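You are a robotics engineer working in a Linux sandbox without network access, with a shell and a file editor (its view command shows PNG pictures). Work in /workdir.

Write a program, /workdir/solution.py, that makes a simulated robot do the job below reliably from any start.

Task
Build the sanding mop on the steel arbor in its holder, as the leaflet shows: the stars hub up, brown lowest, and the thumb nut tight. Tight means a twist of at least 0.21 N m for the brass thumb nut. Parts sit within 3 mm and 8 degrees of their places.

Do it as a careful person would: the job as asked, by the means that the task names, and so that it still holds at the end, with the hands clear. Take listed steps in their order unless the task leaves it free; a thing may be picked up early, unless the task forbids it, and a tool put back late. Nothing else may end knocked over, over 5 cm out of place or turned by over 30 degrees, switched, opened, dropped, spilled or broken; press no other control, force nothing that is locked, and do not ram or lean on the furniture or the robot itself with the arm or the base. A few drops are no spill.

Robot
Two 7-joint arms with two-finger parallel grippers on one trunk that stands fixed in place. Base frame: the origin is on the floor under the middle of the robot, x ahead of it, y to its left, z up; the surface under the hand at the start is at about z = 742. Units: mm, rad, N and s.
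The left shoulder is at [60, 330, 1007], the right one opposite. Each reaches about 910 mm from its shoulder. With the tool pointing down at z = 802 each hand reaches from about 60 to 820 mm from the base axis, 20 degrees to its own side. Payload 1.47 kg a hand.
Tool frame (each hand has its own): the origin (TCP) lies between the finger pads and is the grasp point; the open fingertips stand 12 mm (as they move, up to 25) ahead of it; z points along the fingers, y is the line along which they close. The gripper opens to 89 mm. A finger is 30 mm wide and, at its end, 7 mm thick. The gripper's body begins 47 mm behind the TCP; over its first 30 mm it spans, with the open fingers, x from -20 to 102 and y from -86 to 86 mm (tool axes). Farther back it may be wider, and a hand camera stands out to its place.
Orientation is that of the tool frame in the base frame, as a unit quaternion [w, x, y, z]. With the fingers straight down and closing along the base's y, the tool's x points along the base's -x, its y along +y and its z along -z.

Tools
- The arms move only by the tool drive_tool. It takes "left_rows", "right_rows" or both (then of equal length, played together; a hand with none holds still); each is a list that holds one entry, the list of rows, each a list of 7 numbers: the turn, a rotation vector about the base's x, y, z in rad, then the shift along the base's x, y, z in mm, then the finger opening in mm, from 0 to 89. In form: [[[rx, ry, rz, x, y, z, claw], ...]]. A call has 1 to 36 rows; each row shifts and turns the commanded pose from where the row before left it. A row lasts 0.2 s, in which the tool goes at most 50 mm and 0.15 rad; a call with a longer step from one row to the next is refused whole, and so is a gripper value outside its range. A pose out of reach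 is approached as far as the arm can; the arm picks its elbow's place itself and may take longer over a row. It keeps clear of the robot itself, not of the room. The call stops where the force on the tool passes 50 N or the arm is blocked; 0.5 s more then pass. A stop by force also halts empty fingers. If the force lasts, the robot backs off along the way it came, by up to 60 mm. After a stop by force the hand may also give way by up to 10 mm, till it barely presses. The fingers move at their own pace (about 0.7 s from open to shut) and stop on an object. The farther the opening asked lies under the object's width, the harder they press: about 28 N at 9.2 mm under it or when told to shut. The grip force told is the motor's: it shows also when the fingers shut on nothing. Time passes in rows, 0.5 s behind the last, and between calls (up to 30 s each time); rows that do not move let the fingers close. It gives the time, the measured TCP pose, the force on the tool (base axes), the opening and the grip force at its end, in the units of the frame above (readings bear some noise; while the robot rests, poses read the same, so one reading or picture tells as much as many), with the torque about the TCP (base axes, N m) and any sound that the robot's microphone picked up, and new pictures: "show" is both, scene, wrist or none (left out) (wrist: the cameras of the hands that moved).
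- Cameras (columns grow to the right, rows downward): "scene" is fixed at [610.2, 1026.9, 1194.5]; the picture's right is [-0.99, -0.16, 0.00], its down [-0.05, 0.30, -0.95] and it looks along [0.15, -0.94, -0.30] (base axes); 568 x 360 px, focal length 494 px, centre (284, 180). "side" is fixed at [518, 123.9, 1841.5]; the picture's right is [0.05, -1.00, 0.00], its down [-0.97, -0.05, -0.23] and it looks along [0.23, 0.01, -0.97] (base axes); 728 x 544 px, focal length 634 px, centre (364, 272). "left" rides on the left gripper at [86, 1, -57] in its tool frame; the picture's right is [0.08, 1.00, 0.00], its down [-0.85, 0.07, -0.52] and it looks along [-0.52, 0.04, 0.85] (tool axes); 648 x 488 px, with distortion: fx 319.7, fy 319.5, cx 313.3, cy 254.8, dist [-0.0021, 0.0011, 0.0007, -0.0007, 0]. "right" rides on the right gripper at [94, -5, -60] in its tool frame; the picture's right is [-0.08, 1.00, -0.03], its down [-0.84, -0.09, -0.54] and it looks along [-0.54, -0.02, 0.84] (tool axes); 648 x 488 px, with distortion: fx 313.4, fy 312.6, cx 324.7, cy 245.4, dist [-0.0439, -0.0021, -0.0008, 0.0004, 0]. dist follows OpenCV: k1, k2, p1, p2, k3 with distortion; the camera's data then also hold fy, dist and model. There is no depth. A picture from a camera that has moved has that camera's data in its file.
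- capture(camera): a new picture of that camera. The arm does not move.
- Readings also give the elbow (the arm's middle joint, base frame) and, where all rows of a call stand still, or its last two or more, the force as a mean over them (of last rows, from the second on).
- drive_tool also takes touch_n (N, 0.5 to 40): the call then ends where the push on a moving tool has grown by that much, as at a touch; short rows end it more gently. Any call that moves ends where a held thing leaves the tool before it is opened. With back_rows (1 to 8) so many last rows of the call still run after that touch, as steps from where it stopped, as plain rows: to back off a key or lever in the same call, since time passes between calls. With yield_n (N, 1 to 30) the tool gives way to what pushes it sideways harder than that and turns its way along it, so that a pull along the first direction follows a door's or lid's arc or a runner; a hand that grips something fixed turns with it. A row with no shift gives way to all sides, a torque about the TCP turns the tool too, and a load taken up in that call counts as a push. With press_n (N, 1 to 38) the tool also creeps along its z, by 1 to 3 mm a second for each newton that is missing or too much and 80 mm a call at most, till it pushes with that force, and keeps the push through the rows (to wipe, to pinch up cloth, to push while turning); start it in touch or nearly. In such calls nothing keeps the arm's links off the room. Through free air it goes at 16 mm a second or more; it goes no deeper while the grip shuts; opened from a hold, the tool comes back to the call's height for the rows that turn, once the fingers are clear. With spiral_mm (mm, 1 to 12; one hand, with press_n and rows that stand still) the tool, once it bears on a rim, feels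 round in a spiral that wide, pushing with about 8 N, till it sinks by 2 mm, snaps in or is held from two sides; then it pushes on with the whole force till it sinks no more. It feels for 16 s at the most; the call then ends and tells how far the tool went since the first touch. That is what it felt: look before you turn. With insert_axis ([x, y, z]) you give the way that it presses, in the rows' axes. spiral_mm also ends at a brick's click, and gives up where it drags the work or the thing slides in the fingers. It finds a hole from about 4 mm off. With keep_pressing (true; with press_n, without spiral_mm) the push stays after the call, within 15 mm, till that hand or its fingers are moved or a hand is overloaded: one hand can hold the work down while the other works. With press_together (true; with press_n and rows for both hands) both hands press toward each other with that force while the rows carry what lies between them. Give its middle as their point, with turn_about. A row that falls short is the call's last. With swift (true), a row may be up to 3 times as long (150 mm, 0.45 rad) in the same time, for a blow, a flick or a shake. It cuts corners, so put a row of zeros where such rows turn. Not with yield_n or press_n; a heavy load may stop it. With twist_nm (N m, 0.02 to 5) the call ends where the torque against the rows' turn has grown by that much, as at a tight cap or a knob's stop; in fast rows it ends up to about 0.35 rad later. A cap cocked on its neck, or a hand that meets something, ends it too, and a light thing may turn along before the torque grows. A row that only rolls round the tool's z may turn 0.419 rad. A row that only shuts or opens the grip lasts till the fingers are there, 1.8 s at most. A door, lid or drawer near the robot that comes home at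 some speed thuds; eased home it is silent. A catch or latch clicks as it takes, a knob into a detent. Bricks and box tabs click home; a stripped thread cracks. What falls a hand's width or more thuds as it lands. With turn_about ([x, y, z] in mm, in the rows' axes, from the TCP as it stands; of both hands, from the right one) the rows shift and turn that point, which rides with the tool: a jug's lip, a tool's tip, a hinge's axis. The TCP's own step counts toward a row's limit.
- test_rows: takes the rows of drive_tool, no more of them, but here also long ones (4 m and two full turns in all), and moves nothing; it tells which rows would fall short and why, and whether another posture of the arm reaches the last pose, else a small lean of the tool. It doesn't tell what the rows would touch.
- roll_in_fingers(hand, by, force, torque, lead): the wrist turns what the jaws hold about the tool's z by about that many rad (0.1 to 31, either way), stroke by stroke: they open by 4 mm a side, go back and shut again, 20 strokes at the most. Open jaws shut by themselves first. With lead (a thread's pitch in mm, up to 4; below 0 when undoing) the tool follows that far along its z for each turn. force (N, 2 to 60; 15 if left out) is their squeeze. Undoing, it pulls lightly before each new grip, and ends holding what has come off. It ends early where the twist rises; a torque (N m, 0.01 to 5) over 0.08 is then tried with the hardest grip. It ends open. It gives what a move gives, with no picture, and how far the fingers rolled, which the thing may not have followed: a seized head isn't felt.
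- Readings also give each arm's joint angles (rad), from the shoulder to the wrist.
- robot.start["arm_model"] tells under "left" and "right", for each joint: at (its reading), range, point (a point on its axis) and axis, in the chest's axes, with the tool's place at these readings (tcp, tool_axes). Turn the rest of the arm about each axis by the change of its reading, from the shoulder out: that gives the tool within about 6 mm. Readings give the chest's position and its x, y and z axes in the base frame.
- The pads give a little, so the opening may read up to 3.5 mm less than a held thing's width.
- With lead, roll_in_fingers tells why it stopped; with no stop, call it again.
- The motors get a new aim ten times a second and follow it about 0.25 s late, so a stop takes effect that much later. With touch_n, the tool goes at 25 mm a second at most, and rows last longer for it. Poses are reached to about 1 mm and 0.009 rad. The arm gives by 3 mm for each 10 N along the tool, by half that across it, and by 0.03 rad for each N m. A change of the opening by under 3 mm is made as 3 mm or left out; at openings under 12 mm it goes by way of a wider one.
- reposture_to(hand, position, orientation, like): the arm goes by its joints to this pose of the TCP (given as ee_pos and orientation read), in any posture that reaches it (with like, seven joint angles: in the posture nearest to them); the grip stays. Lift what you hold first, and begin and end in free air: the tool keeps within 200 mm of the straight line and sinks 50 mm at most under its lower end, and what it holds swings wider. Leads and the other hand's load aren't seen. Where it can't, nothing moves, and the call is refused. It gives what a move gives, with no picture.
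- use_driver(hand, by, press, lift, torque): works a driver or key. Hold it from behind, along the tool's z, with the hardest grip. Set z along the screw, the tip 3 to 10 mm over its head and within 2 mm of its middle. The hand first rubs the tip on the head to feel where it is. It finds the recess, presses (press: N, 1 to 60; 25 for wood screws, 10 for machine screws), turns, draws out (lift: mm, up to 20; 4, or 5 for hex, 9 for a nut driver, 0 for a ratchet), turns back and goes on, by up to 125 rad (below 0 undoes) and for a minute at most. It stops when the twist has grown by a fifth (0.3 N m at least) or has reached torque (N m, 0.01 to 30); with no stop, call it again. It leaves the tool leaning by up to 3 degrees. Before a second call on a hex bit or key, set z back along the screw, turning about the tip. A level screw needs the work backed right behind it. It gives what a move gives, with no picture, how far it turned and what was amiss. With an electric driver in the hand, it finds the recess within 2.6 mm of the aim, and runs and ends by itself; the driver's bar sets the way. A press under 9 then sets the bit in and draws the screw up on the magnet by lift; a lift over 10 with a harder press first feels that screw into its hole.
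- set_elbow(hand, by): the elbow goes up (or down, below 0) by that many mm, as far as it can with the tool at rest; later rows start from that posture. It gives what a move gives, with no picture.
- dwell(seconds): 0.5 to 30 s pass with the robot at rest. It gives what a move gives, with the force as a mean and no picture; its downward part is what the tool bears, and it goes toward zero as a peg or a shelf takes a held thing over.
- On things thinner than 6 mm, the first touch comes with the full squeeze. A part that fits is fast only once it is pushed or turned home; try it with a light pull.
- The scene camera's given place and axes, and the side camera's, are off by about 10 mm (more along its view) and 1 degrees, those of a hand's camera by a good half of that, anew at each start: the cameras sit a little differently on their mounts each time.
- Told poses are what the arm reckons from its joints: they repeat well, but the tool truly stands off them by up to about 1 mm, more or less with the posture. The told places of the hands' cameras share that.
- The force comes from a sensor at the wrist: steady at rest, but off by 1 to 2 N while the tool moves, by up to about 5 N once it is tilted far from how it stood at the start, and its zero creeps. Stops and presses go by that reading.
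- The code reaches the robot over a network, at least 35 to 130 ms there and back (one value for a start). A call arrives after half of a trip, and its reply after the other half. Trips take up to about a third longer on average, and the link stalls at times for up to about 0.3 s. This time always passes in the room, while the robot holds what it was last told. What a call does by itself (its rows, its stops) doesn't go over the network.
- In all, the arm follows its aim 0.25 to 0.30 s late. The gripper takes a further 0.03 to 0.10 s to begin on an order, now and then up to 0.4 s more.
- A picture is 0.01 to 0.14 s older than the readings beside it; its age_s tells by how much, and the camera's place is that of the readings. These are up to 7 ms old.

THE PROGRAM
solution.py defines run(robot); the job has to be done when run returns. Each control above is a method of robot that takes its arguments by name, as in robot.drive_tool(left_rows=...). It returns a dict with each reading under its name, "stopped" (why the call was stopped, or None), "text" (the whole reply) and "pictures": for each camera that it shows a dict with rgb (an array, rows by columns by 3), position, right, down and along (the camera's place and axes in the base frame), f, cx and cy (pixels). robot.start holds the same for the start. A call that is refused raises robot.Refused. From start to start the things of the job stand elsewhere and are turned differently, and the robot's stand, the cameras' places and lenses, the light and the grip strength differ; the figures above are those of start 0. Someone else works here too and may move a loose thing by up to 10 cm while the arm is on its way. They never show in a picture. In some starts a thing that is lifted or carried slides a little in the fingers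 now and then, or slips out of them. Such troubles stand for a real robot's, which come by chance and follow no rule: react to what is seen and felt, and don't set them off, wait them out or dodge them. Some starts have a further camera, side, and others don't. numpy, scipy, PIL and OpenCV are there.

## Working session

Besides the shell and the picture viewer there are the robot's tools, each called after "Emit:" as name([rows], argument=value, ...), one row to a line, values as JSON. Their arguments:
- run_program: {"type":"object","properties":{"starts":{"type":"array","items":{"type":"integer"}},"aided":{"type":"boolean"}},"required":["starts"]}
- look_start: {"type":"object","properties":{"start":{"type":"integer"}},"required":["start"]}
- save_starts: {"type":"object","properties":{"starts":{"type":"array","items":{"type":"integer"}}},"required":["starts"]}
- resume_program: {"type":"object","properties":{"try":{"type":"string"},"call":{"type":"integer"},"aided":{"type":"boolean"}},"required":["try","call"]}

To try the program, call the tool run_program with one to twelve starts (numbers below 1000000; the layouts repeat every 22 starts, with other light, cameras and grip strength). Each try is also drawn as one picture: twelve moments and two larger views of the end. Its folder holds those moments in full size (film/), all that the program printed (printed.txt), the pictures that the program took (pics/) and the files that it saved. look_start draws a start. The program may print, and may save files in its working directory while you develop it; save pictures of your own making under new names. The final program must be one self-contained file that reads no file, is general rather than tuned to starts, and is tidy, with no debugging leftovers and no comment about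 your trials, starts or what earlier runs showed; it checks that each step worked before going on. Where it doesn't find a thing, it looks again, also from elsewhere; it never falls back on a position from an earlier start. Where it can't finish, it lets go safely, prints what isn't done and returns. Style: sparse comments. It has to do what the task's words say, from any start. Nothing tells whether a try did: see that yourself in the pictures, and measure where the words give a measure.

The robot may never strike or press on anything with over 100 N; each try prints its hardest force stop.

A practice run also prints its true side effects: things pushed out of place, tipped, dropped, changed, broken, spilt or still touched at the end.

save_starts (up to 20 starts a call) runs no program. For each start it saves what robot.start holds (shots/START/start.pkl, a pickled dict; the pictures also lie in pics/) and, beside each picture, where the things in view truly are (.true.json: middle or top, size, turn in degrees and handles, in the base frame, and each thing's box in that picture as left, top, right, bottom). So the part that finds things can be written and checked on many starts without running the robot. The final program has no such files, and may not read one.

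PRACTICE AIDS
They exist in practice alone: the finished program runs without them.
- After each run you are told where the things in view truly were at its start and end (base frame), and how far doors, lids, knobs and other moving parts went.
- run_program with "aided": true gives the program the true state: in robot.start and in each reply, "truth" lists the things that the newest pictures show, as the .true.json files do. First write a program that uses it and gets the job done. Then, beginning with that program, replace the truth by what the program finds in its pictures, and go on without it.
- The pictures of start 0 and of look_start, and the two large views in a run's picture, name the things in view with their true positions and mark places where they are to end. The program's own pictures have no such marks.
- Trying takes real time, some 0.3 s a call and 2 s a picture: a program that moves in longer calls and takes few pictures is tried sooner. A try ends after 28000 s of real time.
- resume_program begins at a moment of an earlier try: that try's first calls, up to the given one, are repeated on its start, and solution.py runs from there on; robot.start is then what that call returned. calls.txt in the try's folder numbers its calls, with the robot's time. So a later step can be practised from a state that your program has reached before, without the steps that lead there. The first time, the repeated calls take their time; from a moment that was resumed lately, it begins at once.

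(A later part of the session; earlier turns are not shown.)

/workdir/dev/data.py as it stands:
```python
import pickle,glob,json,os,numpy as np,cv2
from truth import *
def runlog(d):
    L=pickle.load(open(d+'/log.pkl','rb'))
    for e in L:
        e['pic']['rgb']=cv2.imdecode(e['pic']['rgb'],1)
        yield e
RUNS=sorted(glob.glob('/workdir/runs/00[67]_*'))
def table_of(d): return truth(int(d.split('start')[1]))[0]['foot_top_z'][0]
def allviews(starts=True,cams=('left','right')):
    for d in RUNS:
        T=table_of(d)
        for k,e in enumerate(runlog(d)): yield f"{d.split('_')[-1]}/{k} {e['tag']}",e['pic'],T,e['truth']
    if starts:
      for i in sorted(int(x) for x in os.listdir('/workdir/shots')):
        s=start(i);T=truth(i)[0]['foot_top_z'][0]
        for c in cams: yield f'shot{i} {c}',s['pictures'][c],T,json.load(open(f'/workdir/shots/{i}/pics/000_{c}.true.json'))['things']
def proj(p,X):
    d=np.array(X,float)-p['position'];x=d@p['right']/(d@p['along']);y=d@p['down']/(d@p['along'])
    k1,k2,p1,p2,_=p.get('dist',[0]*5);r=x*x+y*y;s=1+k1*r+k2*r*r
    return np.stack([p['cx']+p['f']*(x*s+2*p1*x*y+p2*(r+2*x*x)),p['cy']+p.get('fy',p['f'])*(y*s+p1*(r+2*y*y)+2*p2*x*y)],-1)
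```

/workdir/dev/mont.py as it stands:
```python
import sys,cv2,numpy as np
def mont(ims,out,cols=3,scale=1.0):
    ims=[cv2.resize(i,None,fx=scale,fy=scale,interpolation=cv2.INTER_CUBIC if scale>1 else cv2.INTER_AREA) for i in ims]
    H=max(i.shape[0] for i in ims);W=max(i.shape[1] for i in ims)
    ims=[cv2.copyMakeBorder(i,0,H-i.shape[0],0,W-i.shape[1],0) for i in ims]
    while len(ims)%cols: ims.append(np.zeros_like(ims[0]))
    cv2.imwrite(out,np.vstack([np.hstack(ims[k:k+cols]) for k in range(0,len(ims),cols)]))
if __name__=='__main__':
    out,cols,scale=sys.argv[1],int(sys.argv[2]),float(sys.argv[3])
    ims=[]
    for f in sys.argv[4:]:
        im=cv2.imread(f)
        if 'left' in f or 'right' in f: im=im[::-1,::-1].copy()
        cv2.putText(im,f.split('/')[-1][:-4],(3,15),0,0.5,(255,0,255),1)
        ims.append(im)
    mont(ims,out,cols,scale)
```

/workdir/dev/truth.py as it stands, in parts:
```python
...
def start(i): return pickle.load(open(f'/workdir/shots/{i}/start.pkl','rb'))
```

```bash
cd /workdir && grep -v -e '  T ' -e capture -e '= note' -e true_cam runs/010_start12/log.txt | cut -c1-200 | tail -50
```

```text
  > pick <brown star [660.1  561.05] n7> G(left r0.00 l0.00 room56.5) (wall 57)
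   #35 l 65.5 d [  1. 197.   0.] c 41  -> [660.5, 560.6, 938.0] F [0.4, 0.0, 0.0] w 40.9 0.1 j7 0.0 el 8 
   #37 l 68.7 d [  -0.2    0.2 -133.6] c 41  -> [660.2, 562.1, 803.8] F [0.2, -0.2, -0.1] w 40.9 0.0 j7 0.0 el 9 
   #39 l 71.4 d [ -0.4  -0.5 -40.5] c 41 {'touch_n': 5} -> [660.6, 560.8, 762.9] F [0.4, 0.2, 0.2] w 40.9 0.1 j7 0.0 el 12 
   #40 l 72.4 d [0. 0. 0.] c 17  -> [660.6, 560.7, 762.9] F [0.3, -0.1, -0.1] w 26.9 25.1 j7 0.1 el 12 
   = offset_in_hand brown star 29.20 -> [-0.51  0.52] 
 > thread 1 (wall 64)
  #42 l 74.5 d [  0.    0.  173.7] c 17  -> [660.5, 560.6, 935.8] F [0.2, -0.2, -0.6] w 26.9 24.8 j7 0.0 el 9 
  #43 l 76.1 d [  -2.1 -196.5    0.4] c 17  -> [658.3, 365.2, 937.2] F [0.2, 0.4, -0.1] w 26.9 25.5 j7 0.1 el 18 
  = offset_in_hand brown star 29.20 -> [-0.36  0.57] 
  #45 l 77.4 d [  0.3  -0.4 -12. ] c 17 {'touch_n': 4} -> [658.7, 363.8, 924.4] F [0.2, 0.0, -0.5] w 26.9 25.2 j7 0.1 el 19 
  #46 l 80.4 d [ -0.    0.2 -16.8] c 17 {'touch_n': 3} -> [658.9, 363.7, 908.0] F [0.1, -0.3, -0.2] w 26.9 24.2 j7 0.1 el 19 
  #47 l 84.0 d [  0.    0.  -59.2] c 17 {'touch_n': 6} -> [658.5, 363.6, 849.7] F [0.0, -0.1, -0.1] w 26.9 24.4 j7 0.1 el 24 
  #48 l 85.0 d [0. 0. 0.] c 51  -> [658.6, 363.7, 849.8] F [0.3, -0.3, 0.4] w 50.8 0.1 j7 0.1 el 24 
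 > sees_on_stack 1 (wall 79)
  #49 l 86.5 d [ 0.   0.  87.3] c 51  -> [658.5, 364.0, 936.3] F [-0.1, -0.2, -0.3] w 50.8 0.1 j7 0.1 el 20 
 = sees_on_stack -> True 
> fit 2 (wall 80)
 > take spacer (wall 80)
  > pick <spacer [589.91 352.58] n7> G(left r0.00 l0.80 room6.2) (wall 80)
   #51 l 88.6 d [-77.6 -11.7   0.2] c 54  -> [581.0, 352.0, 937.3] F [0.5, 0.0, -0.4] w 53.5 0.0 j7 0.1 el -1 
   #53 l 95.0 d [   0.     0.2 -133.2] c 54 {'touch_n': 6} -> [581.1, 352.5, 803.7] F [0.3, -0.2, 0.0] w 53.5 0.0 j7 -0.1 el 13 
   #55 l 97.8 d [ -0.1  -0.  -41.6] c 54 {'touch_n': 5} -> [581.9, 352.1, 763.0] F [0.3, 0.1, 0.0] w 53.5 0.1 j7 -0.1 el 13 
   #56 l 99.0 d [0. 0. 0.] c 30  -> [581.8, 352.0, 763.1] F [0.1, 0.0, 0.2] w 39.2 23.4 j7 -0.1 el 13 
   #57 l 100.4 d [-5.6 -0.9 18. ] c 30  -> [575.5, 351.2, 781.2] F [0.0, 0.0, -0.2] w 39.2 23.2 j7 -0.1 el 16 
  > put_down (wall 90)
   #58 l 101.3 d [0.  0.  9.2] c 30  -> [576.1, 351.8, 790.4] F [0.0, 0.1, -0.1] w 39.2 23.4 j7 -0.1 el 13 
   #59 l 103.4 d [-58.6 -55.6  -0.1] c 30  -> [516.5, 297.1, 790.0] F [0.6, 0.0, -0.2] w 39.2 22.9 j7 0.3 el 140 
   #60 l 106.6 d [  0.3  -0.5 -30. ] c 30 {'touch_n': 4} -> [517.1, 296.5, 763.3] F [0.6, 0.1, 0.6] w 39.2 23.8 j7 0.1 el 154 stopped in row 12 (left hand): the force on the tool changed by as much as
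   #61 l 107.6 d [0. 0. 0.] c 54  -> [517.1, 296.5, 763.3] F [0.6, 0.2, 0.2] w 53.9 0.1 j7 0.1 el 154 
   #62 l 109.6 d [  0.    0.  173.3] c 54  -> [516.7, 296.7, 936.7] F [0.6, 0.0, 0.4] w 53.9 0.0 j7 1.1 el 65 
  > pick <spacer [710.92 257.84] n9> G(left r-0.50 l0.00 room21.3) (wall 100)
   #64 l 111.8 d [194.  -38.7  -0. ] c 54  -> [651.4, 269.0, 936.0] F [-0.1, 0.0, -0.1] w 53.9 0.1 j7 2.4 el 15 
   #65 l 113.2 d [-38.9   8.    0.2] c 54  -> [612.8, 277.7, 936.8] F [0.3, -0.3, 0.4] w 53.9 0.0 j7 2.3 el -2 
   !! pick Again the left arm was held up on its way
> fit 2 (wall 102)
 > take spacer (wall 102)
  > pick <spacer [710.92 257.84] n9> G(left r-0.50 l0.00 room21.3) (wall 102)
   #66 l 114.4 d [ 98.3 -19.4   0.2] c 54  -> [639.6, 271.8, 936.7] F [0.2, -0.3, -0.1] w 53.9 0.0 j7 2.4 el 6 
   #67 l 115.6 d [-27.    5.5  -0.3] c 54  -> [612.7, 277.1, 936.4] F [0.0, -0.1, -0.1] w 53.9 0.1 j7 2.3 el -13 
   !! pick Again the left arm was held up on its way
> fit 2 (wall 103)
 > take spacer (wall 103)
  > pick <spacer [710.92 257.84] n9> G(left r-0.50 l0.00 room21.3) (wall 103)
   #68 l 116.6 d [ 98.3 -19.4   0.2] c 54  -> [633.9, 272.9, 935.3] F [0.5, 0.0, 0.4] w 53.9 0.0 j7 2.4 el 9 
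   #69 l 117.8 d [-21.2   4.3   1.1] c 54  -> [612.5, 277.3, 937.1] F [0.2, 0.0, 0.3] w 53.9 0.0 j7 2.4 el -15 
   !! pick Stuck the left arm was held up on its way
> finish (wall 105)
 #70 l 120.7 d [-261.9  127.   163.3] c 54  -> [350.3, 404.2, 1100.3] F [0.3, 0.0, 0.3] w 53.9 0.1 j7 2.3 el -56 
END (wall 106)
```

```bash
cd /workdir && ls runs/010_start12/ && cat dev/trace.py && sed -n 55,70p runs/010_start12/calls.txt | cut -c1-300
```

```text
calls.txt
film
film.png
log.txt
pics
printed.txt
solution.py


# ---- development trace (not part of the final program) ----
import time as _time, traceback as _tb
_F = open("log.txt", "w"); _T0 = _time.time(); _D = [0]
np.set_printoptions(precision=2, suppress=True, linewidth=250)
def _log(*a):
    print(" " * _D[0] + " ".join(str(x) for x in a), file=_F, flush=True)
def _fmt(x):
    if isinstance(x, Arm): return x.name
    if isinstance(x, Part): return f"<{x.kind} {x.xy} n{len(x.sightings)}>"
    if isinstance(x, Grasp): return f"G({x.arm.name} r{x.roll:.2f} l{x.lean:.2f} room{x.room:.1f})"
    if isinstance(x, dict): return "{" + " ".join(f"{p.kind[:2]}{np.round(s.xy).astype(int).tolist()}" for p, s in x.items()) + "}"
    if isinstance(x, float): return f"{x:.2f}"
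    if isinstance(x, View) or callable(x): return "."
    if isinstance(x, list): return "[" + ",".join(map(_fmt, x)) + "]"
    return str(x)
def _wrap(cls, name, enter=True, after=None):
    f = getattr(cls, name)
    def g(self, *a, **k):
        if enter: _log(">", name, *map(_fmt, a), f"(wall {_time.time()-_T0:.0f})")
        _D[0] += 1
        try:
            r = f(self, *a, **k)
        except Exception as e:
            if not getattr(e, "told", 0): e.told = 1; _log("!!", name, type(e).__name__, e)
            raise
        finally:
            _D[0] -= 1
        if not enter or r is not None: _log("=", name, *([] if enter else map(_fmt, a)), "->", _fmt(r), after(self) if after else "")
        return r
    setattr(cls, name, g)
for _n in "survey measure_arbor pick put_down make_room take fit thread feels_seated sees_on_stack tighten finish look_down recover".split():
    if hasattr(Job, _n): _wrap(Job, _n)
_wrap(Job, "offset_in_hand", False); _wrap(Bench, "note", False)
_wrap(Bench, "true_cameras", False, lambda b: f"top {b.top:.2f} {np.r_[(*b.mounts.values(),)]*([1,1,1,1e3,1e3,1e3]*2)} arbor {b.arbor} wood {b.wood_limit:.2f}")
class _Proxy:
    def __init__(self, robot):
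        self.r, self.start, self.Refused, self.n, self.last, self.known = robot, robot.start, robot.Refused, 0, robot.start, set()
        self.truth(robot.start)
    def truth(self, r):
        for t in r.get("truth") or []:
            key = (t["name"], tuple(t["centre"]), t.get("tilt"))
            if key not in self.known and "leaflet" not in t["name"]:
                self.known.add(key); _log("  T", t["name"], t["centre"], "tilt", t.get("tilt"), t.get("foot_top_z"))
    def __getattr__(self, name):
        def call(**k):
            r = getattr(self.r, name)(**k); self.n += 1
            h = k.get("hand") or k.get("camera") or ("left" if "left_rows" in k else "right")
            if name == "capture":
                _log(f"#{self.n} capture", h)
            else:
                rows = np.array(k.get(h + "_rows", [[[0] * 7]])[0])
                _log(f"#{self.n}", h[0], r["time_s"], "d", np.round(rows[:, 3:6].sum(0), 1), "c", round(rows[-1, 6]), {a: b for a, b in k.items() if "rows" not in a} or "", "->", r[h + "_ee_pos"],
                     "F", r[h + "_force"], "w", r[h + "_width"], r[h + "_gripper_force"], "j7 %.1f" % r[h + "_joint angles"][6], "el", round(float((np.array(r[h + "_elbow"]) - SHOULDERS[h])[:2] @ turned(math.atan2(*(r[h + "_ee_pos"] - SHOULDERS[h])[1::-1]))[:, 1])), " | ".join(r["text"].split("chest axes")[1].split("\n")[1:])[:260])
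            self.truth(r)
            return r
        return call
_run = run
def run(robot):
    try:
        _run(_Proxy(robot))
    except Exception:
        _log(_tb.format_exc()); print(_tb.format_exc()[-600:])
    _log("END", f"(wall {_time.time()-_T0:.0f})")
55 97.8 s drive_tool
56 99.0 s drive_tool
57 100.4 s drive_tool
58 101.3 s drive_tool
59 103.4 s drive_tool
60 106.6 s drive_tool
61 107.6 s drive_tool
62 109.6 s drive_tool
63 109.7 s capture
64 111.8 s drive_tool
65 113.2 s drive_tool
66 114.4 s drive_tool
67 115.6 s drive_tool
68 116.6 s drive_tool
69 117.8 s drive_tool
70 120.7 s drive_tool
```

```bash
cd /workdir && cat src/b_vision.py src/c_find.py src/d_bench.py
```

```text
def ring(count):
    angles = np.arange(count) * 2 * math.pi / count
    return np.stack([np.cos(angles), np.sin(angles)], 1)


def at_height(xy, z):
    xy = np.asarray(xy, float)
    return np.concatenate([xy, np.broadcast_to(z, xy.shape[:-1])[..., None]], -1)


def grid(middle, half, step):
    ticks = np.arange(-half, half + step / 2, step)
    return np.stack(np.meshgrid(ticks, ticks, indexing="ij"), -1) + middle


def turned(angle):
    return np.array([[math.cos(angle), -math.sin(angle)], [math.sin(angle), math.cos(angle)]])


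def apart(a, b):
    return math.hypot(a[0] - b[0], a[1] - b[1])


class View:
    """A hand camera's picture. mounts holds each camera's shift and turn from where it is told to be."""

    def __init__(self, picture, hand, mounts):
        self.hand, self.mounts = hand, mounts
        self.image = np.asarray(picture["rgb"], np.float32) + 6
        self.bench = bench_tones(self.image)
        self.told_place = np.array(picture["position"], float)
        self.told_axes = np.stack([picture["right"], picture["down"], picture["along"]], 1).astype(float)
        self.lens = np.array([[picture["f"], 0, picture["cx"]],
                              [0, picture.get("fy", picture["f"]), picture["cy"]], [0, 0, 1]])
        self.dist = np.array(picture.get("dist", np.zeros(5)), float)

    def pose(self):
        mount = self.mounts[self.hand]
        return self.told_place + self.told_axes @ mount[:3], self.told_axes @ cv2.Rodrigues(mount[3:])[0]

    def project(self, points):
        place, axes = self.pose()
        x, y, z = np.moveaxis((points - place) @ axes, -1, 0)
        x, y = x / np.maximum(z, 1), y / np.maximum(z, 1)
        k1, k2, p1, p2, k3 = self.dist
        r = x * x + y * y
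        gain = 1 + r * (k1 + r * (k2 + r * k3))
        bent = np.stack([x * gain + 2 * p1 * x * y + p2 * (r + 2 * x * x),
                         y * gain + p1 * (r + 2 * y * y) + 2 * p2 * x * y], -1)
        pixels = bent * self.lens.diagonal()[:2] + self.lens[:2, 2]
        return np.where(((z > 1) & (r < 3))[..., None], pixels, -9.0)

    def sample(self, points):
        pixels = self.project(points).astype(np.float32)
        return cv2.remap(self.image, pixels, None, cv2.INTER_LINEAR, borderValue=(math.nan,) * 3)

    def plan(self, centre, z, half, step):
        """The level plane at z as seen from above, and the place of each of its pixels."""
        places = grid(centre, half, step)
        return self.sample(at_height(places, z)), places

    def ray(self, point):
        place, axes = self.pose()
        return (point - place) @ axes

    def meet(self, ray, z):
        place, axes = self.pose()
        way = axes @ ray
        return (place + way * (z - place[2]) / way[2])[:2]

    def slant(self, xy, z):
        """How far a point seems to shift on a level plane for each mm that it stands above it."""
        place = self.pose()[0]
        return (xy - place[:2]) / (place[2] - z)

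    def warmer(self, step):
        return step[..., 0] - math.exp(self.bench[0]) * step[..., 1]

    def shows_bench(self, points):
        warm, blue, light = np.moveaxis(tones(self.sample(points)) - self.bench, -1, 0)
        return (np.abs(warm) < 0.1) & (np.abs(blue) < 0.13) & (light > -0.7) & (light < 0.3)

    def grain(self, xy, z):
        return np.linalg.norm(at_height(xy, z) - self.pose()[0]) / self.lens[0, 0]


Circle = namedtuple("Circle", "xy radius cover inside outside")
SPOKES = ring(48)


def tones(rgb):
    """Log colours: warm (red over green), blue (blue over green) and light."""
    return np.log(rgb) @ np.float32([[1, 0, 0.5], [-1, -1, 0.5], [0, 1, 0]])


def darker(step):
    return -step[..., :2].mean(-1)


def different(step):
    return np.linalg.norm(step - 0.6 * step.mean(-1, keepdims=True), axis=-1)


def blacker(step):
    return 0.7 * step[..., 2] - step[..., 0]


def fit_circle(view, xy, z, radius, slack, contrast, wall=0.0):
    """Fits the outline of a level disc, or of a cylinder of height wall whose middle is at z."""
    blur = max(0.6 * view.grain(xy, z), 0.35)
    gap = max(2, round(blur / 0.25))
    bulge = np.abs(SPOKES @ view.slant(xy, z)) * wall / 2
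    offsets = np.arange(-round(4 * slack) - gap, round(4 * slack) + gap + 1) * 0.25
    design = np.c_[SPOKES, np.ones(len(SPOKES))]
    for _ in range(3):
        reach = (radius + bulge)[:, None] + offsets
        strip = view.sample(at_height(xy + SPOKES[:, None] * reach[..., None], z))
        if np.isnan(strip).mean() > 0.6:
            return None
        step = np.nan_to_num(strip[:, :-2 * gap] - strip[:, 2 * gap:]) / np.nanmean(strip)
        edge = cv2.GaussianBlur(contrast(step), (0, 0), gap / 2, sigmaY=0.6)
        best = edge.argmax(1)
        found, strength = offsets[gap:-gap][best], edge.max(1)
        trust = (best > 0) & (best < edge.shape[1] - 1) & (strength > max(0.03, 0.3 * np.median(strength)))
        if trust.sum() < 12:
            return None
        fit = np.array([0, 0, np.median(found[trust])])
        for scale in (6, 3, 2, 1, 1):
            weight = trust / (1 + ((found - design @ fit) / (scale * blur)) ** 2)
            fit = np.linalg.lstsq(design * weight[:, None], found * weight, rcond=None)[0]
        if np.linalg.norm(fit[:2]) > 2 * slack:
            return None
        xy = xy + fit[:2]
    good = trust & (np.abs(found - design @ fit) < 0.4 + blur)
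    if good.sum() < 12:
        return None
    reach = np.stack([np.full_like(bulge, 0.62 * radius), radius + bulge + 8], 1)[good]
    colours = view.sample(at_height(xy + SPOKES[good, None] * reach[..., None], z))
    inside, outside = np.ma.median(np.ma.masked_invalid(tones(colours)), 0).filled(math.nan)
    return Circle(xy, radius + fit[2], good.mean(), inside, outside)


def bench_tones(image):
    pixels = tones(cv2.blur(image, (5, 5))[::4, ::4].reshape(-1, 3))
    pixels = pixels[pixels[:, 2] > math.log(40)]
    return np.median(pixels[pixels[:, 0] <= np.percentile(pixels[:, 0], 45)], 0)


def annulus(inner, outer, step):
    ticks = np.arange(-math.ceil(outer / step), math.ceil(outer / step) + 1) * step
    r = np.hypot(*np.meshgrid(ticks, ticks))
    mask = ((r >= inner) & (r <= outer)).astype(np.float32)
    return mask / mask.sum()


def peaks(score, least, window, most):
    top = cv2.dilate(score, np.ones((window, window), np.uint8))
    found = np.argwhere((score == top) & (score > least))
    return sorted(map(tuple, found), key=lambda cell: -score[cell])[:most]


# ray aims at the point of the part's axis that lies mark above its underside.
Sighting = namedtuple("Sighting", "kind xy mark ray view rim")
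Block = namedtuple("Block", "xy yaw contrast")
# A star's tones less those of the bench round it.
STAR_TONES = dict(zip(STARS, [(0.6, -0.13, -0.3), (1.22, 0.0, -0.15), (0.8, -0.75, 0.35), (0.33, -0.95, 0.6)]))


def fit_middle(view, kind, xy, base, slack=2.4):
    """Fits a star's hub or another part's bore; also gives the circle's height above the part's underside."""
    shape = SHAPES[kind]
    if kind in STARS:
        return fit_circle(view, xy, base + 9, 13.3, slack + 1.5, blacker, 8), 9
    return fit_circle(view, xy, base + shape.height, 4.2, slack, darker), shape.height


def on_bench(view, rim):
    warm, blue, light = rim.outside - view.bench
    return abs(warm) < 0.13 and abs(blue) < 0.16 and -0.9 < light < 0.4


def woodiness(rim):
    """Spacers are a little wider and yellower than flanges."""
    return rim.radius - 19.35 + 2 * (rim.inside[0] - rim.inside[1] - 0.13)


def sight_star(view, xy, base):
    rim = fit_circle(view, xy, base + 3, 45, 10, view.warmer)
    if rim is None or not 41 < rim.radius < 50.5 or rim.cover < 0.45:
        return None
    hub, mark = fit_middle(view, STARS[0], rim.xy, base)
    if hub is None or hub.cover < 0.5 or apart(hub.xy, rim.xy) > 4 or hub.inside[2] > rim.inside[2]:
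        return None
    miss = {kind: np.linalg.norm((rim.inside - rim.outside - STAR_TONES[kind]) * [1, 0.4, 0.8]) for kind in STARS}
    kind = min(miss, key=miss.get)
    if not miss[kind] < 0.45:
        return None
    xy, mark = (rim.xy, 3) if rim.cover > 0.85 else (hub.xy, mark)
    return Sighting(kind, xy, mark, view.ray(at_height(xy, base + mark)), view, rim)


def sight_small(view, xy, base):
    bore, mark = fit_middle(view, "flange", xy, base)
    if bore is None or bore.cover < 0.5 or not 2.8 < bore.radius < 5.8:
        return None
    rim = fit_circle(view, bore.xy, base + mark, 17.5, 5, different)
    if rim is None or rim.cover < 0.45 or apart(rim.xy, bore.xy) > 3 or bore.inside[2] > rim.inside[2] - 0.12:
        return None
    warm, blue, light = rim.inside - rim.outside
    if rim.radius < 17.1:
        kind = "nut" if warm > 0.1 else None
    else:
        kind = None if light < 0.1 else "spacer" if woodiness(rim) > 0 else "flange"
    if kind is None or abs(rim.radius / SHAPES[kind].radius - 1) > 0.13:
        return None
    ray, mark = view.ray(at_height(bore.xy, base + mark)), SHAPES[kind].height
    return Sighting(kind, view.meet(ray, base + mark), mark, ray, view, rim)


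def fit_holder(view, xy, base):
    """Fits the outline of the square block; contrast is that of its weakest side."""
    shifts, along = np.arange(-21, 21.1, 0.5), np.linspace(-32, 32, 13)
    to_camera, best = view.pose()[0][:2] - xy, (0, xy, 0, 0)
    for yaw in np.radians(np.arange(0, 90, 2)):
        normals = ring(4) @ turned(yaw).T
        sides = []
        for normal, tangent in zip(normals, np.roll(normals, 1, 0)):
            z = base if normal @ to_camera > HOLDER_HALF else base + HOLDER_TOP
            points = xy + along[:, None, None] * tangent + (HOLDER_HALF + shifts)[:, None] * normal
            warm = np.clip(tones(view.sample(at_height(points, z)))[..., 0] - view.bench[0], 0, 0.4)
            sides.append(np.maximum(np.nan_to_num(warm[:, :-8] - warm[:, 8:]).mean(0), 0))
        pairs = [np.stack([sides[i], sides[i + 2][::-1]]) for i in (0, 1)]
        picks = [pair.prod(0).argmax() for pair in pairs]
        edges = np.concatenate([pair[:, pick] for pair, pick in zip(pairs, picks)])
        if edges.prod() > best[0]:
            best = edges.prod(), xy + shifts[4:-4][picks] @ normals[:2], yaw, edges.min()
    return Block(*best[1:])


def fit_shaft(view, xy, low, high):
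    """The level direction across the line of sight, and how far along it the shaft stands from xy."""
    sight = xy - view.pose()[0][:2]
    across = np.array([-sight[1], sight[0]]) / np.linalg.norm(sight)
    offsets, heights = np.arange(-80, 81) * 0.1, np.arange(low, high, 0.5)
    strip = view.sample(at_height(np.tile(xy + offsets[:, None] * across, (len(heights), 1, 1)), heights[:, None]))
    strip = cv2.GaussianBlur(np.nan_to_num(np.log(strip)), (0, 0), 1.5, sigmaY=3)
    edge = np.sqrt(np.linalg.norm(np.gradient(strip, axis=1), axis=-1)).mean(0)
    span = round(20 * ARBOR_RADIUS)
    return across, offsets[(edge[:-span] * edge[span:]).argmax() + span // 2]


def find_parts(view, base):
    """The parts that lie flat on the bench, whose top is at base."""
    step, middle = 1.5, view.meet(np.array([0, 0, 1.0]), base)
    image, places = view.plan(middle, base + 10, min(1.3 * (view.pose()[0][2] - base), 520), step)
    warm, blue, light = cv2.split(np.nan_to_num(tones(image) - view.bench))

    def mean(channel, inner, outer):
        return cv2.filter2D(channel, -1, annulus(inner, outer, step))

    tint = warm + 0.5 * np.abs(blue) + 0.2 * light
    discs = mean(warm, 19, 40) - 0.4 * mean(warm, 0, 11) - 0.6 * mean(warm, 51, 60)
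    bores = (mean(light, 7, 13) - mean(light, 0, 3.3)) * (mean(tint, 7, 13) - mean(tint, 25, 31) > 0.05)
    found = []
    for sight, cells in ((sight_star, peaks(discs, 0.08, 41, 10)), (sight_small, peaks(bores, 0.1, 15, 40))):
        for cell in cells:
            new = sight(view, places[cell], base)
            if new and on_bench(view, new.rim) and all(apart(new.xy, old.xy) > 15 for old in found):
                found.append(new)
    return found


def is_wooden(view, block, base):
    """Tells the holder from a star by its even, pale top."""
    top = tones(view.sample(at_height(block.xy + grid(0, 32, 4) @ turned(block.yaw).T, base + HOLDER_TOP)))
    warm, blue, light = np.median(np.nan_to_num(top - view.bench), (0, 1))
    return 0.15 < warm < 0.6 and blue > -0.5 and light > -0.15


def find_holder(view, base):
    step, middle = 3.0, view.meet(np.array([0, 0, 1.0]), base)
    image, places = view.plan(middle, base + HOLDER_TOP / 2, 520, step)
    warm = np.clip(np.nan_to_num(tones(image)[..., 0] - view.bench[0]), 0, 0.35)
    score = cv2.filter2D(warm, -1, annulus(0, 38, step)) - cv2.filter2D(warm, -1, annulus(60, 75, step))
    fits = [fit_holder(view, places[cell], base) for cell in peaks(score, 0.1, 21, 8)]
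    return [fit for fit in fits if fit.contrast > 0.05 and is_wooden(view, fit, base)]


class Part:
    """A part as long as it lies in one place."""

    def __init__(self, sighting):
        self.sightings, self.kind, self.xy, self.there = [], sighting.kind, sighting.xy, True

    def like(self, kind):
        return abs(SHAPES[kind].radius - SHAPES[self.kind].radius) < 2

    def woodiness(self):
        hand = self.sightings[0].view.hand
        return np.median([woodiness(seen.rim) for seen in self.sightings if seen.view.hand == hand])


def doubt(sighting):
    return math.hypot(0.4, 0.0014 * np.linalg.norm(sighting.ray))


class Bench:
    """What the hand cameras have shown of the bench so far."""
    MAP_MIDDLE, MAP_HALF, MAP_STEP = np.array([600.0, 0.0]), 1000, 4

    def __init__(self):
        self.mounts = {hand: np.zeros(6) for hand in SHOULDERS}
        self.trued = set()
        self.top = BENCH_ABOUT
        self.tracks = []
        self.wood_limit = 0.0
        self.arbor = self.holder = self.outside = None
        self.clear = np.zeros((2 * self.MAP_HALF // self.MAP_STEP + 1,) * 2, bool)
        self.built = 0

    def parts(self, kind=None):
        return [part for part in self.tracks if part.there and kind in (None, part.kind)]

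    def note(self, view):
        """Takes in a picture; gives the parts that it shows, each with its sighting."""
        trued, shown = view.hand in self.trued, {}
        for seen in find_parts(view, self.top):
            if self.behind_stack(seen):
                continue
            near = [part for part in self.parts() if part.like(seen.kind) and apart(part.xy, seen.xy) < 30]
            part = min(near, key=lambda part: apart(part.xy, seen.xy), default=None)
            if part and trued and apart(part.xy, seen.xy) > 4 * (doubt(seen) + min(map(doubt, part.sightings))):
                part.there, part = False, None
            if part is None:
                part = Part(seen)
                self.tracks.append(part)
            part.sightings.append(seen)
            shown[part] = seen
        if trued:
            for part in self.parts():
                if part not in shown and view.shows_bench(at_height(part.xy + 11 * SPOKES[None], self.top + 9)).all():
                    part.there = False
        self.sum_up()
        if trued:
            self.chart(view)
        return shown

    def behind_stack(self, seen):
        if self.arbor is None:
            return False
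        heights = np.arange(seen.mark, SEATS[self.built] + 1, 4)
        return any(apart(seen.view.meet(seen.ray, self.top + up), self.arbor) < HOLDER_HALF for up in heights)

    def sum_up(self):
        for part in self.parts():
            weights = [doubt(seen) ** -4 for seen in part.sightings]
            part.xy = np.average([seen.view.meet(seen.ray, self.top + seen.mark) for seen in part.sightings], 0, weights)
            kinds = [seen.kind for seen in reversed(part.sightings)]
            part.kind = max(kinds, key=kinds.count)
        washers = [part for part in self.parts() if part.like("flange")]
        scores = sorted(part.woodiness() for part in washers if len(part.sightings) > 2)
        flanges, spacers = (ORDER[self.built:].count(kind) for kind in ("flange", "spacer"))
        if flanges and spacers and len(scores) == flanges + spacers and scores[flanges] > scores[flanges - 1] + 0.6:
            self.wood_limit = (scores[flanges] + scores[flanges - 1]) / 2
        for part in washers:
            part.kind = "spacer" if part.woodiness() > self.wood_limit else "flange"

    def true_cameras(self):
        """Finds the cameras' mounts and the bench's height that make all sightings of each part agree."""
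        pairs = [(index, seen) for index, part in enumerate(self.tracks) if len(part.sightings) > 1
                 for seen in part.sightings]
        if len(pairs) < 6:
            return
        track, hand, place, axes, ray, mark, sigma = map(np.array, zip(*(
            (index, list(SHOULDERS).index(seen.view.hand), seen.view.told_place, seen.view.told_axes,
             seen.ray / np.linalg.norm(seen.ray), seen.mark, doubt(seen)) for index, seen in pairs)))
        share = (track[:, None] == track) * (np.einsum("nj,nj->n", axes[:, 2], ray) / sigma) ** 2
        share /= share.sum(1, keepdims=True)

        def misfit(guess):
            mount = guess[:12].reshape(2, 6)[hand]
            eye = place + np.einsum("nij,nj->ni", axes, mount[:, :3])
            way = np.einsum("nij,nj->ni", axes, Rot.from_rotvec(mount[:, 3:]).apply(ray))
            hits = eye + way * ((guess[12] + mark - eye[:, 2]) / way[:, 2])[:, None]
            miss = np.cross(share @ hits - eye, way) / sigma[:, None]
            miss /= (1 + (miss ** 2).sum(1, keepdims=True) / 4) ** 0.35
            return np.r_[miss.ravel(), (guess - expected) / spread]

        expected, spread = np.r_[np.zeros(12), BENCH_ABOUT], np.array([6, 6, 10, 0.012, 0.012, 0.012] * 2 + [8])
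        best = least_squares(misfit, np.r_[(*self.mounts.values(), self.top)], x_scale=spread).x
        self.mounts.update(zip(SHOULDERS, best[:12].reshape(2, 6)))
        self.top = best[12]
        self.sum_up()

    def review(self, views):
        """Trues a camera by its first pictures, then takes them in anew."""
        self.true_cameras()
        self.trued.add(views[0].hand)
        for part in self.tracks:
            part.sightings = [seen for seen in part.sightings if seen.view not in views]
        self.tracks = [part for part in self.tracks if part.sightings]
        self.sum_up()
        for view in views:
            self.note(view)
        self.true_cameras()

    def chart(self, view):
        """Keeps, for each place, how far it lies outside what was seen as bench; below 0 inside."""
        places = grid(self.MAP_MIDDLE, self.MAP_HALF, self.MAP_STEP)
        bare = view.shows_bench(at_height(places, self.top)) & (np.linalg.norm(view.slant(places, self.top), axis=-1) < 1.5)
        self.clear |= cv2.morphologyEx(np.uint8(bare), cv2.MORPH_OPEN, np.ones((3, 3))) > 0
        for xy, radius in [(self.arbor, 75)] + [(part.xy, SHAPES[part.kind].radius + 12) for part in self.parts()]:
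            self.clear |= np.linalg.norm(places - xy, axis=-1) < radius
        clear = cv2.morphologyEx(np.uint8(self.clear), cv2.MORPH_CLOSE, np.ones((7, 7)))
        self.outside = self.MAP_STEP * (cv2.distanceTransform(1 - clear, cv2.DIST_L2, 5)
                                        - cv2.distanceTransform(clear, cv2.DIST_L2, 5))

    def beyond(self, xy):
        cells = np.rint((xy - self.MAP_MIDDLE + self.MAP_HALF) / self.MAP_STEP).astype(int)
        return self.outside[tuple(np.clip(cells, 0, len(self.outside) - 1).T)]

    def clearance(self, points, built=None, skip=None):
        """The least room between the points and all but skip. Unknown ground counts as a steep bank."""
        xy, up, built = points[:, :2], points[:, 2] - self.top, self.built if built is None else built
        posts = [(self.arbor, ARBOR_RADIUS + 4, ARBOR_TOP), (self.arbor, 46 if built > 1 else 20, SEATS[built])]
        for part in self.parts():
            shape = SHAPES[part.kind]
            if part is not skip and apart(part.xy, xy[0]) < 220:
                posts += [(part.xy, shape.radius, shape.foot), (part.xy, shape.width / 2, shape.height)]
        gaps = [np.maximum(np.hypot(*(xy - middle).T) - radius, up - height) for middle, radius, height in posts]
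        beside = np.abs((xy - self.holder.xy) @ turned(self.holder.yaw)).max(1) - HOLDER_HALF
        return np.min(gaps + [np.maximum(beside, up - HOLDER_TOP), 0.45 * up - self.beyond(xy)])

    def free_spots(self, radius):
        """Places for a part to be put down, the roomiest and nearest to the arbor first."""
        spots = grid(self.arbor, 330, 15).reshape(-1, 2)
        room = self.room_at(spots) - radius
        cost = np.linalg.norm(spots - self.arbor, axis=1) - 6 * np.minimum(room, 40)
        return [spots[index] for index in np.argsort(cost) if room[index] > 12]

    def room_at(self, xy):
        discs = [(self.arbor, 95)] + [(part.xy, SHAPES[part.kind].radius) for part in self.parts()]
        return np.min([-self.beyond(xy) - 25] + [np.linalg.norm(xy - at, axis=-1) - radius for at, radius in discs], 0)
```

```bash
cd /workdir && for d in runs/010_start*; do echo "== $d"; grep -e '!!' -e spiral -e 'sees_on_stack -> False' -e 'feels_seated ->' -e put_down $d/log.txt | cut -c1-170; done
```

```text
== runs/010_start10
  > put_down (wall 223)
 = feels_seated -> True 
== runs/010_start12
  > put_down (wall 90)
   !! pick Again the left arm was held up on its way
   !! pick Again the left arm was held up on its way
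   !! pick Stuck the left arm was held up on its way
== runs/010_start14
  > put_down (wall 118)
   !! pick Again the nut wasn't where it had been seen
 = feels_seated -> True 
== runs/010_start15
 > put_down (wall 42)
   !! pick Again the flange wasn't where it had been seen
   !! pick Again the flange wasn't where it had been seen
 = feels_seated -> True 
== runs/010_start19
  > put_down (wall 89)
  > put_down (wall 145)
  !! thread Again the spacer slid in the fingers
  > put_down (wall 205)
  > put_down (wall 258)
  > put_down (wall 366)
  > put_down (wall 430)
  !! thread Again the nut slipped out of the fingers
 = sees_on_stack -> False 
 = feels_seated -> True 
== runs/010_start2
 > put_down (wall 46)
  !! thread Again the brown star slid in the fingers
  > put_down (wall 91)
  !! thread Again the spacer slid in the fingers
  > put_down (wall 213)
 = feels_seated -> True 
== runs/010_start20
  > put_down (wall 225)
 = feels_seated -> True 
== runs/010_start21
  > put_down (wall 114)
  > put_down (wall 379)
 = feels_seated -> True 
== runs/010_start44
 > put_down (wall 41)
  > put_down (wall 76)
  !! thread Again the orange star slipped out of the fingers
 = sees_on_stack -> False 
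   !! pick Again the orange star wasn't where it had been seen
   !! pick Again the orange star wasn't where it had been seen
  > put_down (wall 357)
   !! put_down Again the flange slipped out of the fingers
  > put_down (wall 373)
 = feels_seated -> True 
== runs/010_start7
  > put_down (wall 184)
  > put_down (wall 243)
   !! pick Again the spacer wasn't where it had been seen
   !! pick Again the spacer wasn't where it had been seen
  > put_down (wall 270)
 = feels_seated -> True 
== runs/010_start8
 > put_down (wall 43)
   !! pick Again the fingers didn't get a true hold of the spacer
   !! pick Again the spacer wasn't where it had been seen
  !! thread Again the nut slipped out of the fingers
 = sees_on_stack -> False 
 = feels_seated -> True 
== runs/010_start9
  > put_down (wall 121)
  > put_down (wall 325)
 = feels_seated -> True 
```

```bash
cd /workdir && cat dev/lib.py && ls dev && python3 -c "
import pickle, numpy as np
s=pickle.load(open('shots/12/start.pkl','rb'))
m=s['arm_model']
for h in m:
    print(h)
    v=m[h]
    if isinstance(v,dict):
        for k,x in v.items():
            if isinstance(x,list) and isinstance(x[0],dict):
                for j in x: print('  ',j)
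            else: print('  ',k,x)
    else: print(v)
"
```

```text
import sys,time,glob; sys.path.insert(0,'/workdir/dev')
from data import *
from mont import mont
exec(''.join(open(f).read() for f in sorted(glob.glob('/workdir/src/*.py'))))
np.set_printoptions(precision=2,suppress=True,linewidth=200)
KIND={'metal':'flange','wooden':'spacer','brass':'nut','brown':'brown star','red':'red star','orange':'orange star','yellow':'yellow star'}
def kind_of(t): return KIND.get(t['name'].split()[0])
def zero(): return {'left':np.zeros(6),'right':np.zeros(6)}
def crop(v,pic,xy,z,text,half=50,size=160):
    c=v.project(at_height(xy,z)); r=max(12,int(half/v.grain(xy,z)))
    im=cv2.getRectSubPix(pic['rgb'],(2*r,2*r),(float(c[0]),float(c[1])))[::-1,::-1,::-1]
    im=cv2.resize(im,(size,size),interpolation=cv2.INTER_CUBIC)
    for i,l in enumerate(text.split('\n')): cv2.putText(im,l,(2,11+12*i),0,0.38,(255,0,255),1)
    return im
arm0.py
base.py
data.py
e1.py
e2.py
e3.py
e4.py
lib.py
mont.py
mounts.pkl
short.py
t_arb.py
t_ba.py
t_det.py
t_hold.py
trace.py
truth.py
left
   at [-0.87406, -0.51976, 0.4386, 2.0101, 0.21258, 1.60919, 2.6625]
   range [[-3.05433, 3.05433], [-2.02458, 2.05949], [-3.05433, 3.05433], [-0.05236, 3.15905], [-3.05433, 3.05433], [-1.65806, 3.10669], [-3.05433, 3.05433]]
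   point [[60.0, 330.0, 0.0], [60.0, 330.0, 0.0], [-33.4, 218.4, 254.3], [10.2, 235.7, 277.9], [318.9, 377.7, 366.6], [318.9, 377.7, 366.6], [386.3, 412.7, 269.5]]
   axis [[0.0, 0.0, -1.0], [-0.7669, 0.6417, 0.0], [0.3187, 0.3809, -0.8679], [-0.4578, 0.8637, 0.2109], [-0.8867, -0.4608, -0.0378], [-0.4611, 0.8873, 0.0001], [0.0006, 0.0002, 1.0]]
   slides [False, False, False, False, False, False, False]
   tcp [386.2, 412.7, 119.7]
   tool_axes [[-1.0, -0.0002, 0.0006], [-0.0002, 1.0, -0.0002], [-0.0006, -0.0002, -1.0]]
right
   at [0.34191, 0.07487, 0.52674, 1.57813, -0.0384, 1.49819, -2.27155]
   range [[-3.05433, 3.05433], [-2.02458, 2.05949], [-3.05433, 3.05433], [-0.05236, 3.15905], [-3.05433, 3.05433], [-1.65806, 3.10669], [-3.05433, 3.05433]]
   point [[60.0, -330.0, 0.0], [60.0, -330.0, 0.0], [80.7, -322.6, 292.2], [114.4, -282.6, 288.8], [340.5, -19.1, 341.3], [340.5, -19.1, 341.3], [389.6, 39.0, 244.4]]
   axis [[0.0, 0.0, 1.0], [-0.3353, 0.9421, 0.0], [0.0705, 0.0251, 0.9972], [-0.7621, 0.6464, 0.0376], [0.6431, 0.7624, -0.0721], [-0.7644, 0.6447, -0.0007], [0.0008, -0.0001, -1.0]]
   slides [False, False, False, False, False, False, False]
   tcp [389.7, 39.0, 94.6]
   tool_axes [[-1.0, -0.0001, -0.0008], [-0.0001, 1.0, -0.0001], [0.0008, -0.0001, -1.0]]
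```

```bash
cd /workdir && grep -v -e capture -e '= note' -e true_cam runs/010_start19/log.txt | cut -c1-190 | awk '/> fit 9/{f=1} f' | head -90
```

```text
> fit 9 (wall 485)
 > take nut (wall 485)
  > pick <nut [700.98 138.79] n21> G(left r-1.00 l0.00 room13.6) (wall 485)
   #245 l 369.6 d [ -35.  -108.7    0.4] c 44  -> [700.5, 138.2, 933.6] F [0.3, 0.0, 0.6] w 43.7 0.1 j7 -0.8 el 41 
   #247 l 372.2 d [   0.2    0.2 -132.7] c 44  -> [701.0, 138.7, 800.6] F [0.3, 0.0, 0.1] w 43.7 0.0 j7 -0.8 el 51 
   #249 l 374.8 d [  0.6   0.1 -42.8] c 44 {'touch_n': 5} -> [701.5, 138.1, 758.0] F [0.2, -0.1, 0.2] w 43.7 0.1 j7 -0.8 el 57 
   #250 l 375.8 d [0. 0. 0.] c 20  -> [701.6, 138.1, 758.3] F [0.0, -0.1, 0.4] w 29.3 24.5 j7 -0.8 el 57 
   = offset_in_hand nut 27.06 -> [-1.31 -0.24] 
 > thread 9 (wall 491)
  #252 l 377.2 d [  0.   0. 176.] c 20  -> [701.1, 138.6, 846.0] F [0.0, 0.0, -0.4] w 19.7 0.1 j7 -0.8 el 51 stopped in row 5 (left hand): the held thing left the tool; the commanded pose is
    T brass thumb nut [701.0, 140.0, 737.0] tilt 0 [731.0, 743.0]
  !! thread Again the nut slipped out of the fingers
 > sees_on_stack 9 (wall 492)
  #253 l 378.6 d [ 0.   0.  88.2] c 20  -> [700.9, 138.3, 933.6] F [0.1, 0.3, -0.5] w 19.7 0.0 j7 -0.8 el 41 
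  #254 l 381.0 d [ 34.2 109.7   0.3] c 54  -> [735.7, 248.2, 933.7] F [0.1, -0.2, 0.3] w 53.5 0.0 j7 0.1 el 20 
 = sees_on_stack -> False 
> fit 9 (wall 495)
 > take nut (wall 495)
  > look_down left 470 -0.20 (wall 495)
   #256 l 384.1 d [-214.8  -11.5  196. ] c 89  -> [520.6, 237.1, 1130.3] F [1.0, 0.6, -0.1] w 88.8 0.1 j7 -0.2 el -46 
  > pick <nut [700.28 140.71] n1> G(left r-1.00 l0.00 room11.6) (wall 497)
   #258 l 387.7 d [ 179.7  -96.1 -195.9] c 44  -> [700.2, 141.6, 935.2] F [0.1, 0.0, 0.1] w 44.4 0.1 j7 -0.9 el 26 
   #260 l 390.8 d [   0.2   -0.5 -133.4] c 44  -> [699.4, 140.1, 799.6] F [0.2, 0.2, 0.2] w 44.4 0.0 j7 -0.9 el 33 
   #262 l 393.4 d [  0.7   0.1 -42.4] c 44 {'touch_n': 5} -> [701.0, 140.2, 757.7] F [0.2, 0.0, 0.2] w 44.4 0.0 j7 -0.9 el 33 
   #263 l 394.6 d [0. 0. 0.] c 20  -> [701.0, 140.2, 757.9] F [0.2, -0.1, 0.4] w 29.5 24.3 j7 -0.9 el 33 
   = offset_in_hand nut 26.67 -> [-0.24 -0.24] 
 > thread 9 (wall 504)
  #265 l 396.8 d [  0.    0.  176.3] c 20  -> [700.6, 139.9, 932.9] F [0.4, 0.0, -0.5] w 29.5 24.1 j7 -0.9 el 25 
    T brass thumb nut [700.0, 140.0, 912.0] tilt 0 [906.0, 918.0]
  #266 l 399.2 d [ 34.5 108.    0.5] c 20  -> [735.8, 248.6, 934.8] F [0.3, 0.1, -0.4] w 29.5 23.8 j7 0.0 el 5 
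    T brass thumb nut [736.0, 249.0, 914.0] tilt 0 [908.0, 920.0]
  = offset_in_hand nut 26.67 -> [-0.21 -0.73] 
  #268 l 400.5 d [ -0.   -0.2 -14.6] c 20 {'touch_n': 4} -> [735.6, 248.2, 919.8] F [0.2, 0.0, -0.4] w 29.5 23.6 j7 0.0 el 6 
    T brass thumb nut [736.0, 249.0, 899.0] tilt 0 [893.0, 905.0]
  #269 l 403.6 d [ -0.1  -0.  -17. ] c 20 {'touch_n': 3} -> [735.2, 247.5, 907.1] F [0.2, -0.3, 0.4] w 29.5 23.1 j7 0.0 el 6 stopped in row 12 (left hand): the force on the tool changed by a
    T metal flange [735.0, 248.0, 779.0] tilt 0 [774.0, 784.0]
    T brass thumb nut [736.0, 248.0, 886.0] tilt 0 [880.0, 892.0]
  #270 l 404.8 d [0. 0. 0.] c 20 {'press_n': 5} -> [735.5, 247.4, 907.1] F [-0.7, -0.1, 4.1] w 29.5 23.7 j7 0.0 el 6 
> tighten (wall 544)
 #271 l 470.4 d [0 0 0] c 0 {'hand': 'left', 'by': 31, 'lead': 1.25, 'force': 15, 'torque': 0.3} -> [734.1, 248.0, 904.2] F [0.2, 0.0, 0.1] w 44.9 0.0 j7 -2.8 el 39 fingers rolled: 18.675 | 
   T orange sanding star [735.0, 248.0, 834.0] tilt 0 [827.0, 840.0]
   T yellow sanding star [735.0, 248.0, 855.0] tilt 0 [849.0, 862.0]
   T metal flange [735.0, 248.0, 867.0] tilt 0 [862.0, 872.0]
   T brass thumb nut [735.0, 248.0, 882.0] tilt 0 [876.0, 888.0]
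 #272 l 530.3 d [0 0 0] c 0 {'hand': 'left', 'by': 31, 'lead': 1.25, 'force': 15, 'torque': 0.3} -> [734.6, 248.2, 903.0] F [0.3, 0.0, 0.2] w 44.9 0.1 j7 -2.8 el 41 fingers rolled: 15.708 | 
   T yellow sanding star [735.0, 248.0, 856.0] tilt 0 [850.0, 863.0]
   T metal flange [735.0, 248.0, 868.0] tilt 0 [863.0, 873.0]
   T brass thumb nut [735.0, 248.0, 879.0] tilt 0 [873.0, 885.0]
 #273 l 571.9 d [0 0 0] c 0 {'hand': 'left', 'by': 31, 'lead': 1.25, 'force': 15, 'torque': 0.3} -> [734.5, 248.1, 903.2] F [0.3, -0.4, 0.3] w 44.9 0.0 j7 0.6 el -7 fingers rolled: 3.595 | s
   T brass thumb nut [735.0, 248.0, 878.0] tilt 0 [872.0, 884.0]
 > feels_seated 9 (wall 1359)
  #274 l 573.0 d [ 0.  0. 31.] c 45  -> [734.3, 248.2, 934.2] F [0.2, -0.3, 0.2] w 44.9 0.2 j7 0.6 el -7 
  #275 l 574.6 d [ 0.8 -0.   0. ] c 18  -> [736.0, 248.5, 934.6] F [0.3, -0.2, 0.6] w 18.0 0.0 j7 0.0 el -1 
  #276 l 579.8 d [ -0.3  -0.1 -30.2] c 18 {'touch_n': 6} -> [736.3, 247.6, 910.2] F [0.1, -0.2, 1.0] w 18.0 0.0 j7 0.0 el 0 stopped in row 21 (left hand): the force on the tool changed by as
    T metal flange [736.0, 248.0, 868.0] tilt 0 [862.0, 873.0]
  #277 l 580.7 d [ 0.  0. 24.] c 18  -> [735.7, 248.3, 934.4] F [0.1, -0.3, 0.5] w 18.0 0.1 j7 0.0 el -1 
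 = feels_seated -> True 
> finish (wall 1372)
 #278 l 583.9 d [-385.4  156.3  165.7] c 18  -> [349.8, 404.2, 1099.7] F [0.5, -0.2, 0.1] w 18.0 0.0 j7 0.1 el 27 
END (wall 1374)
```

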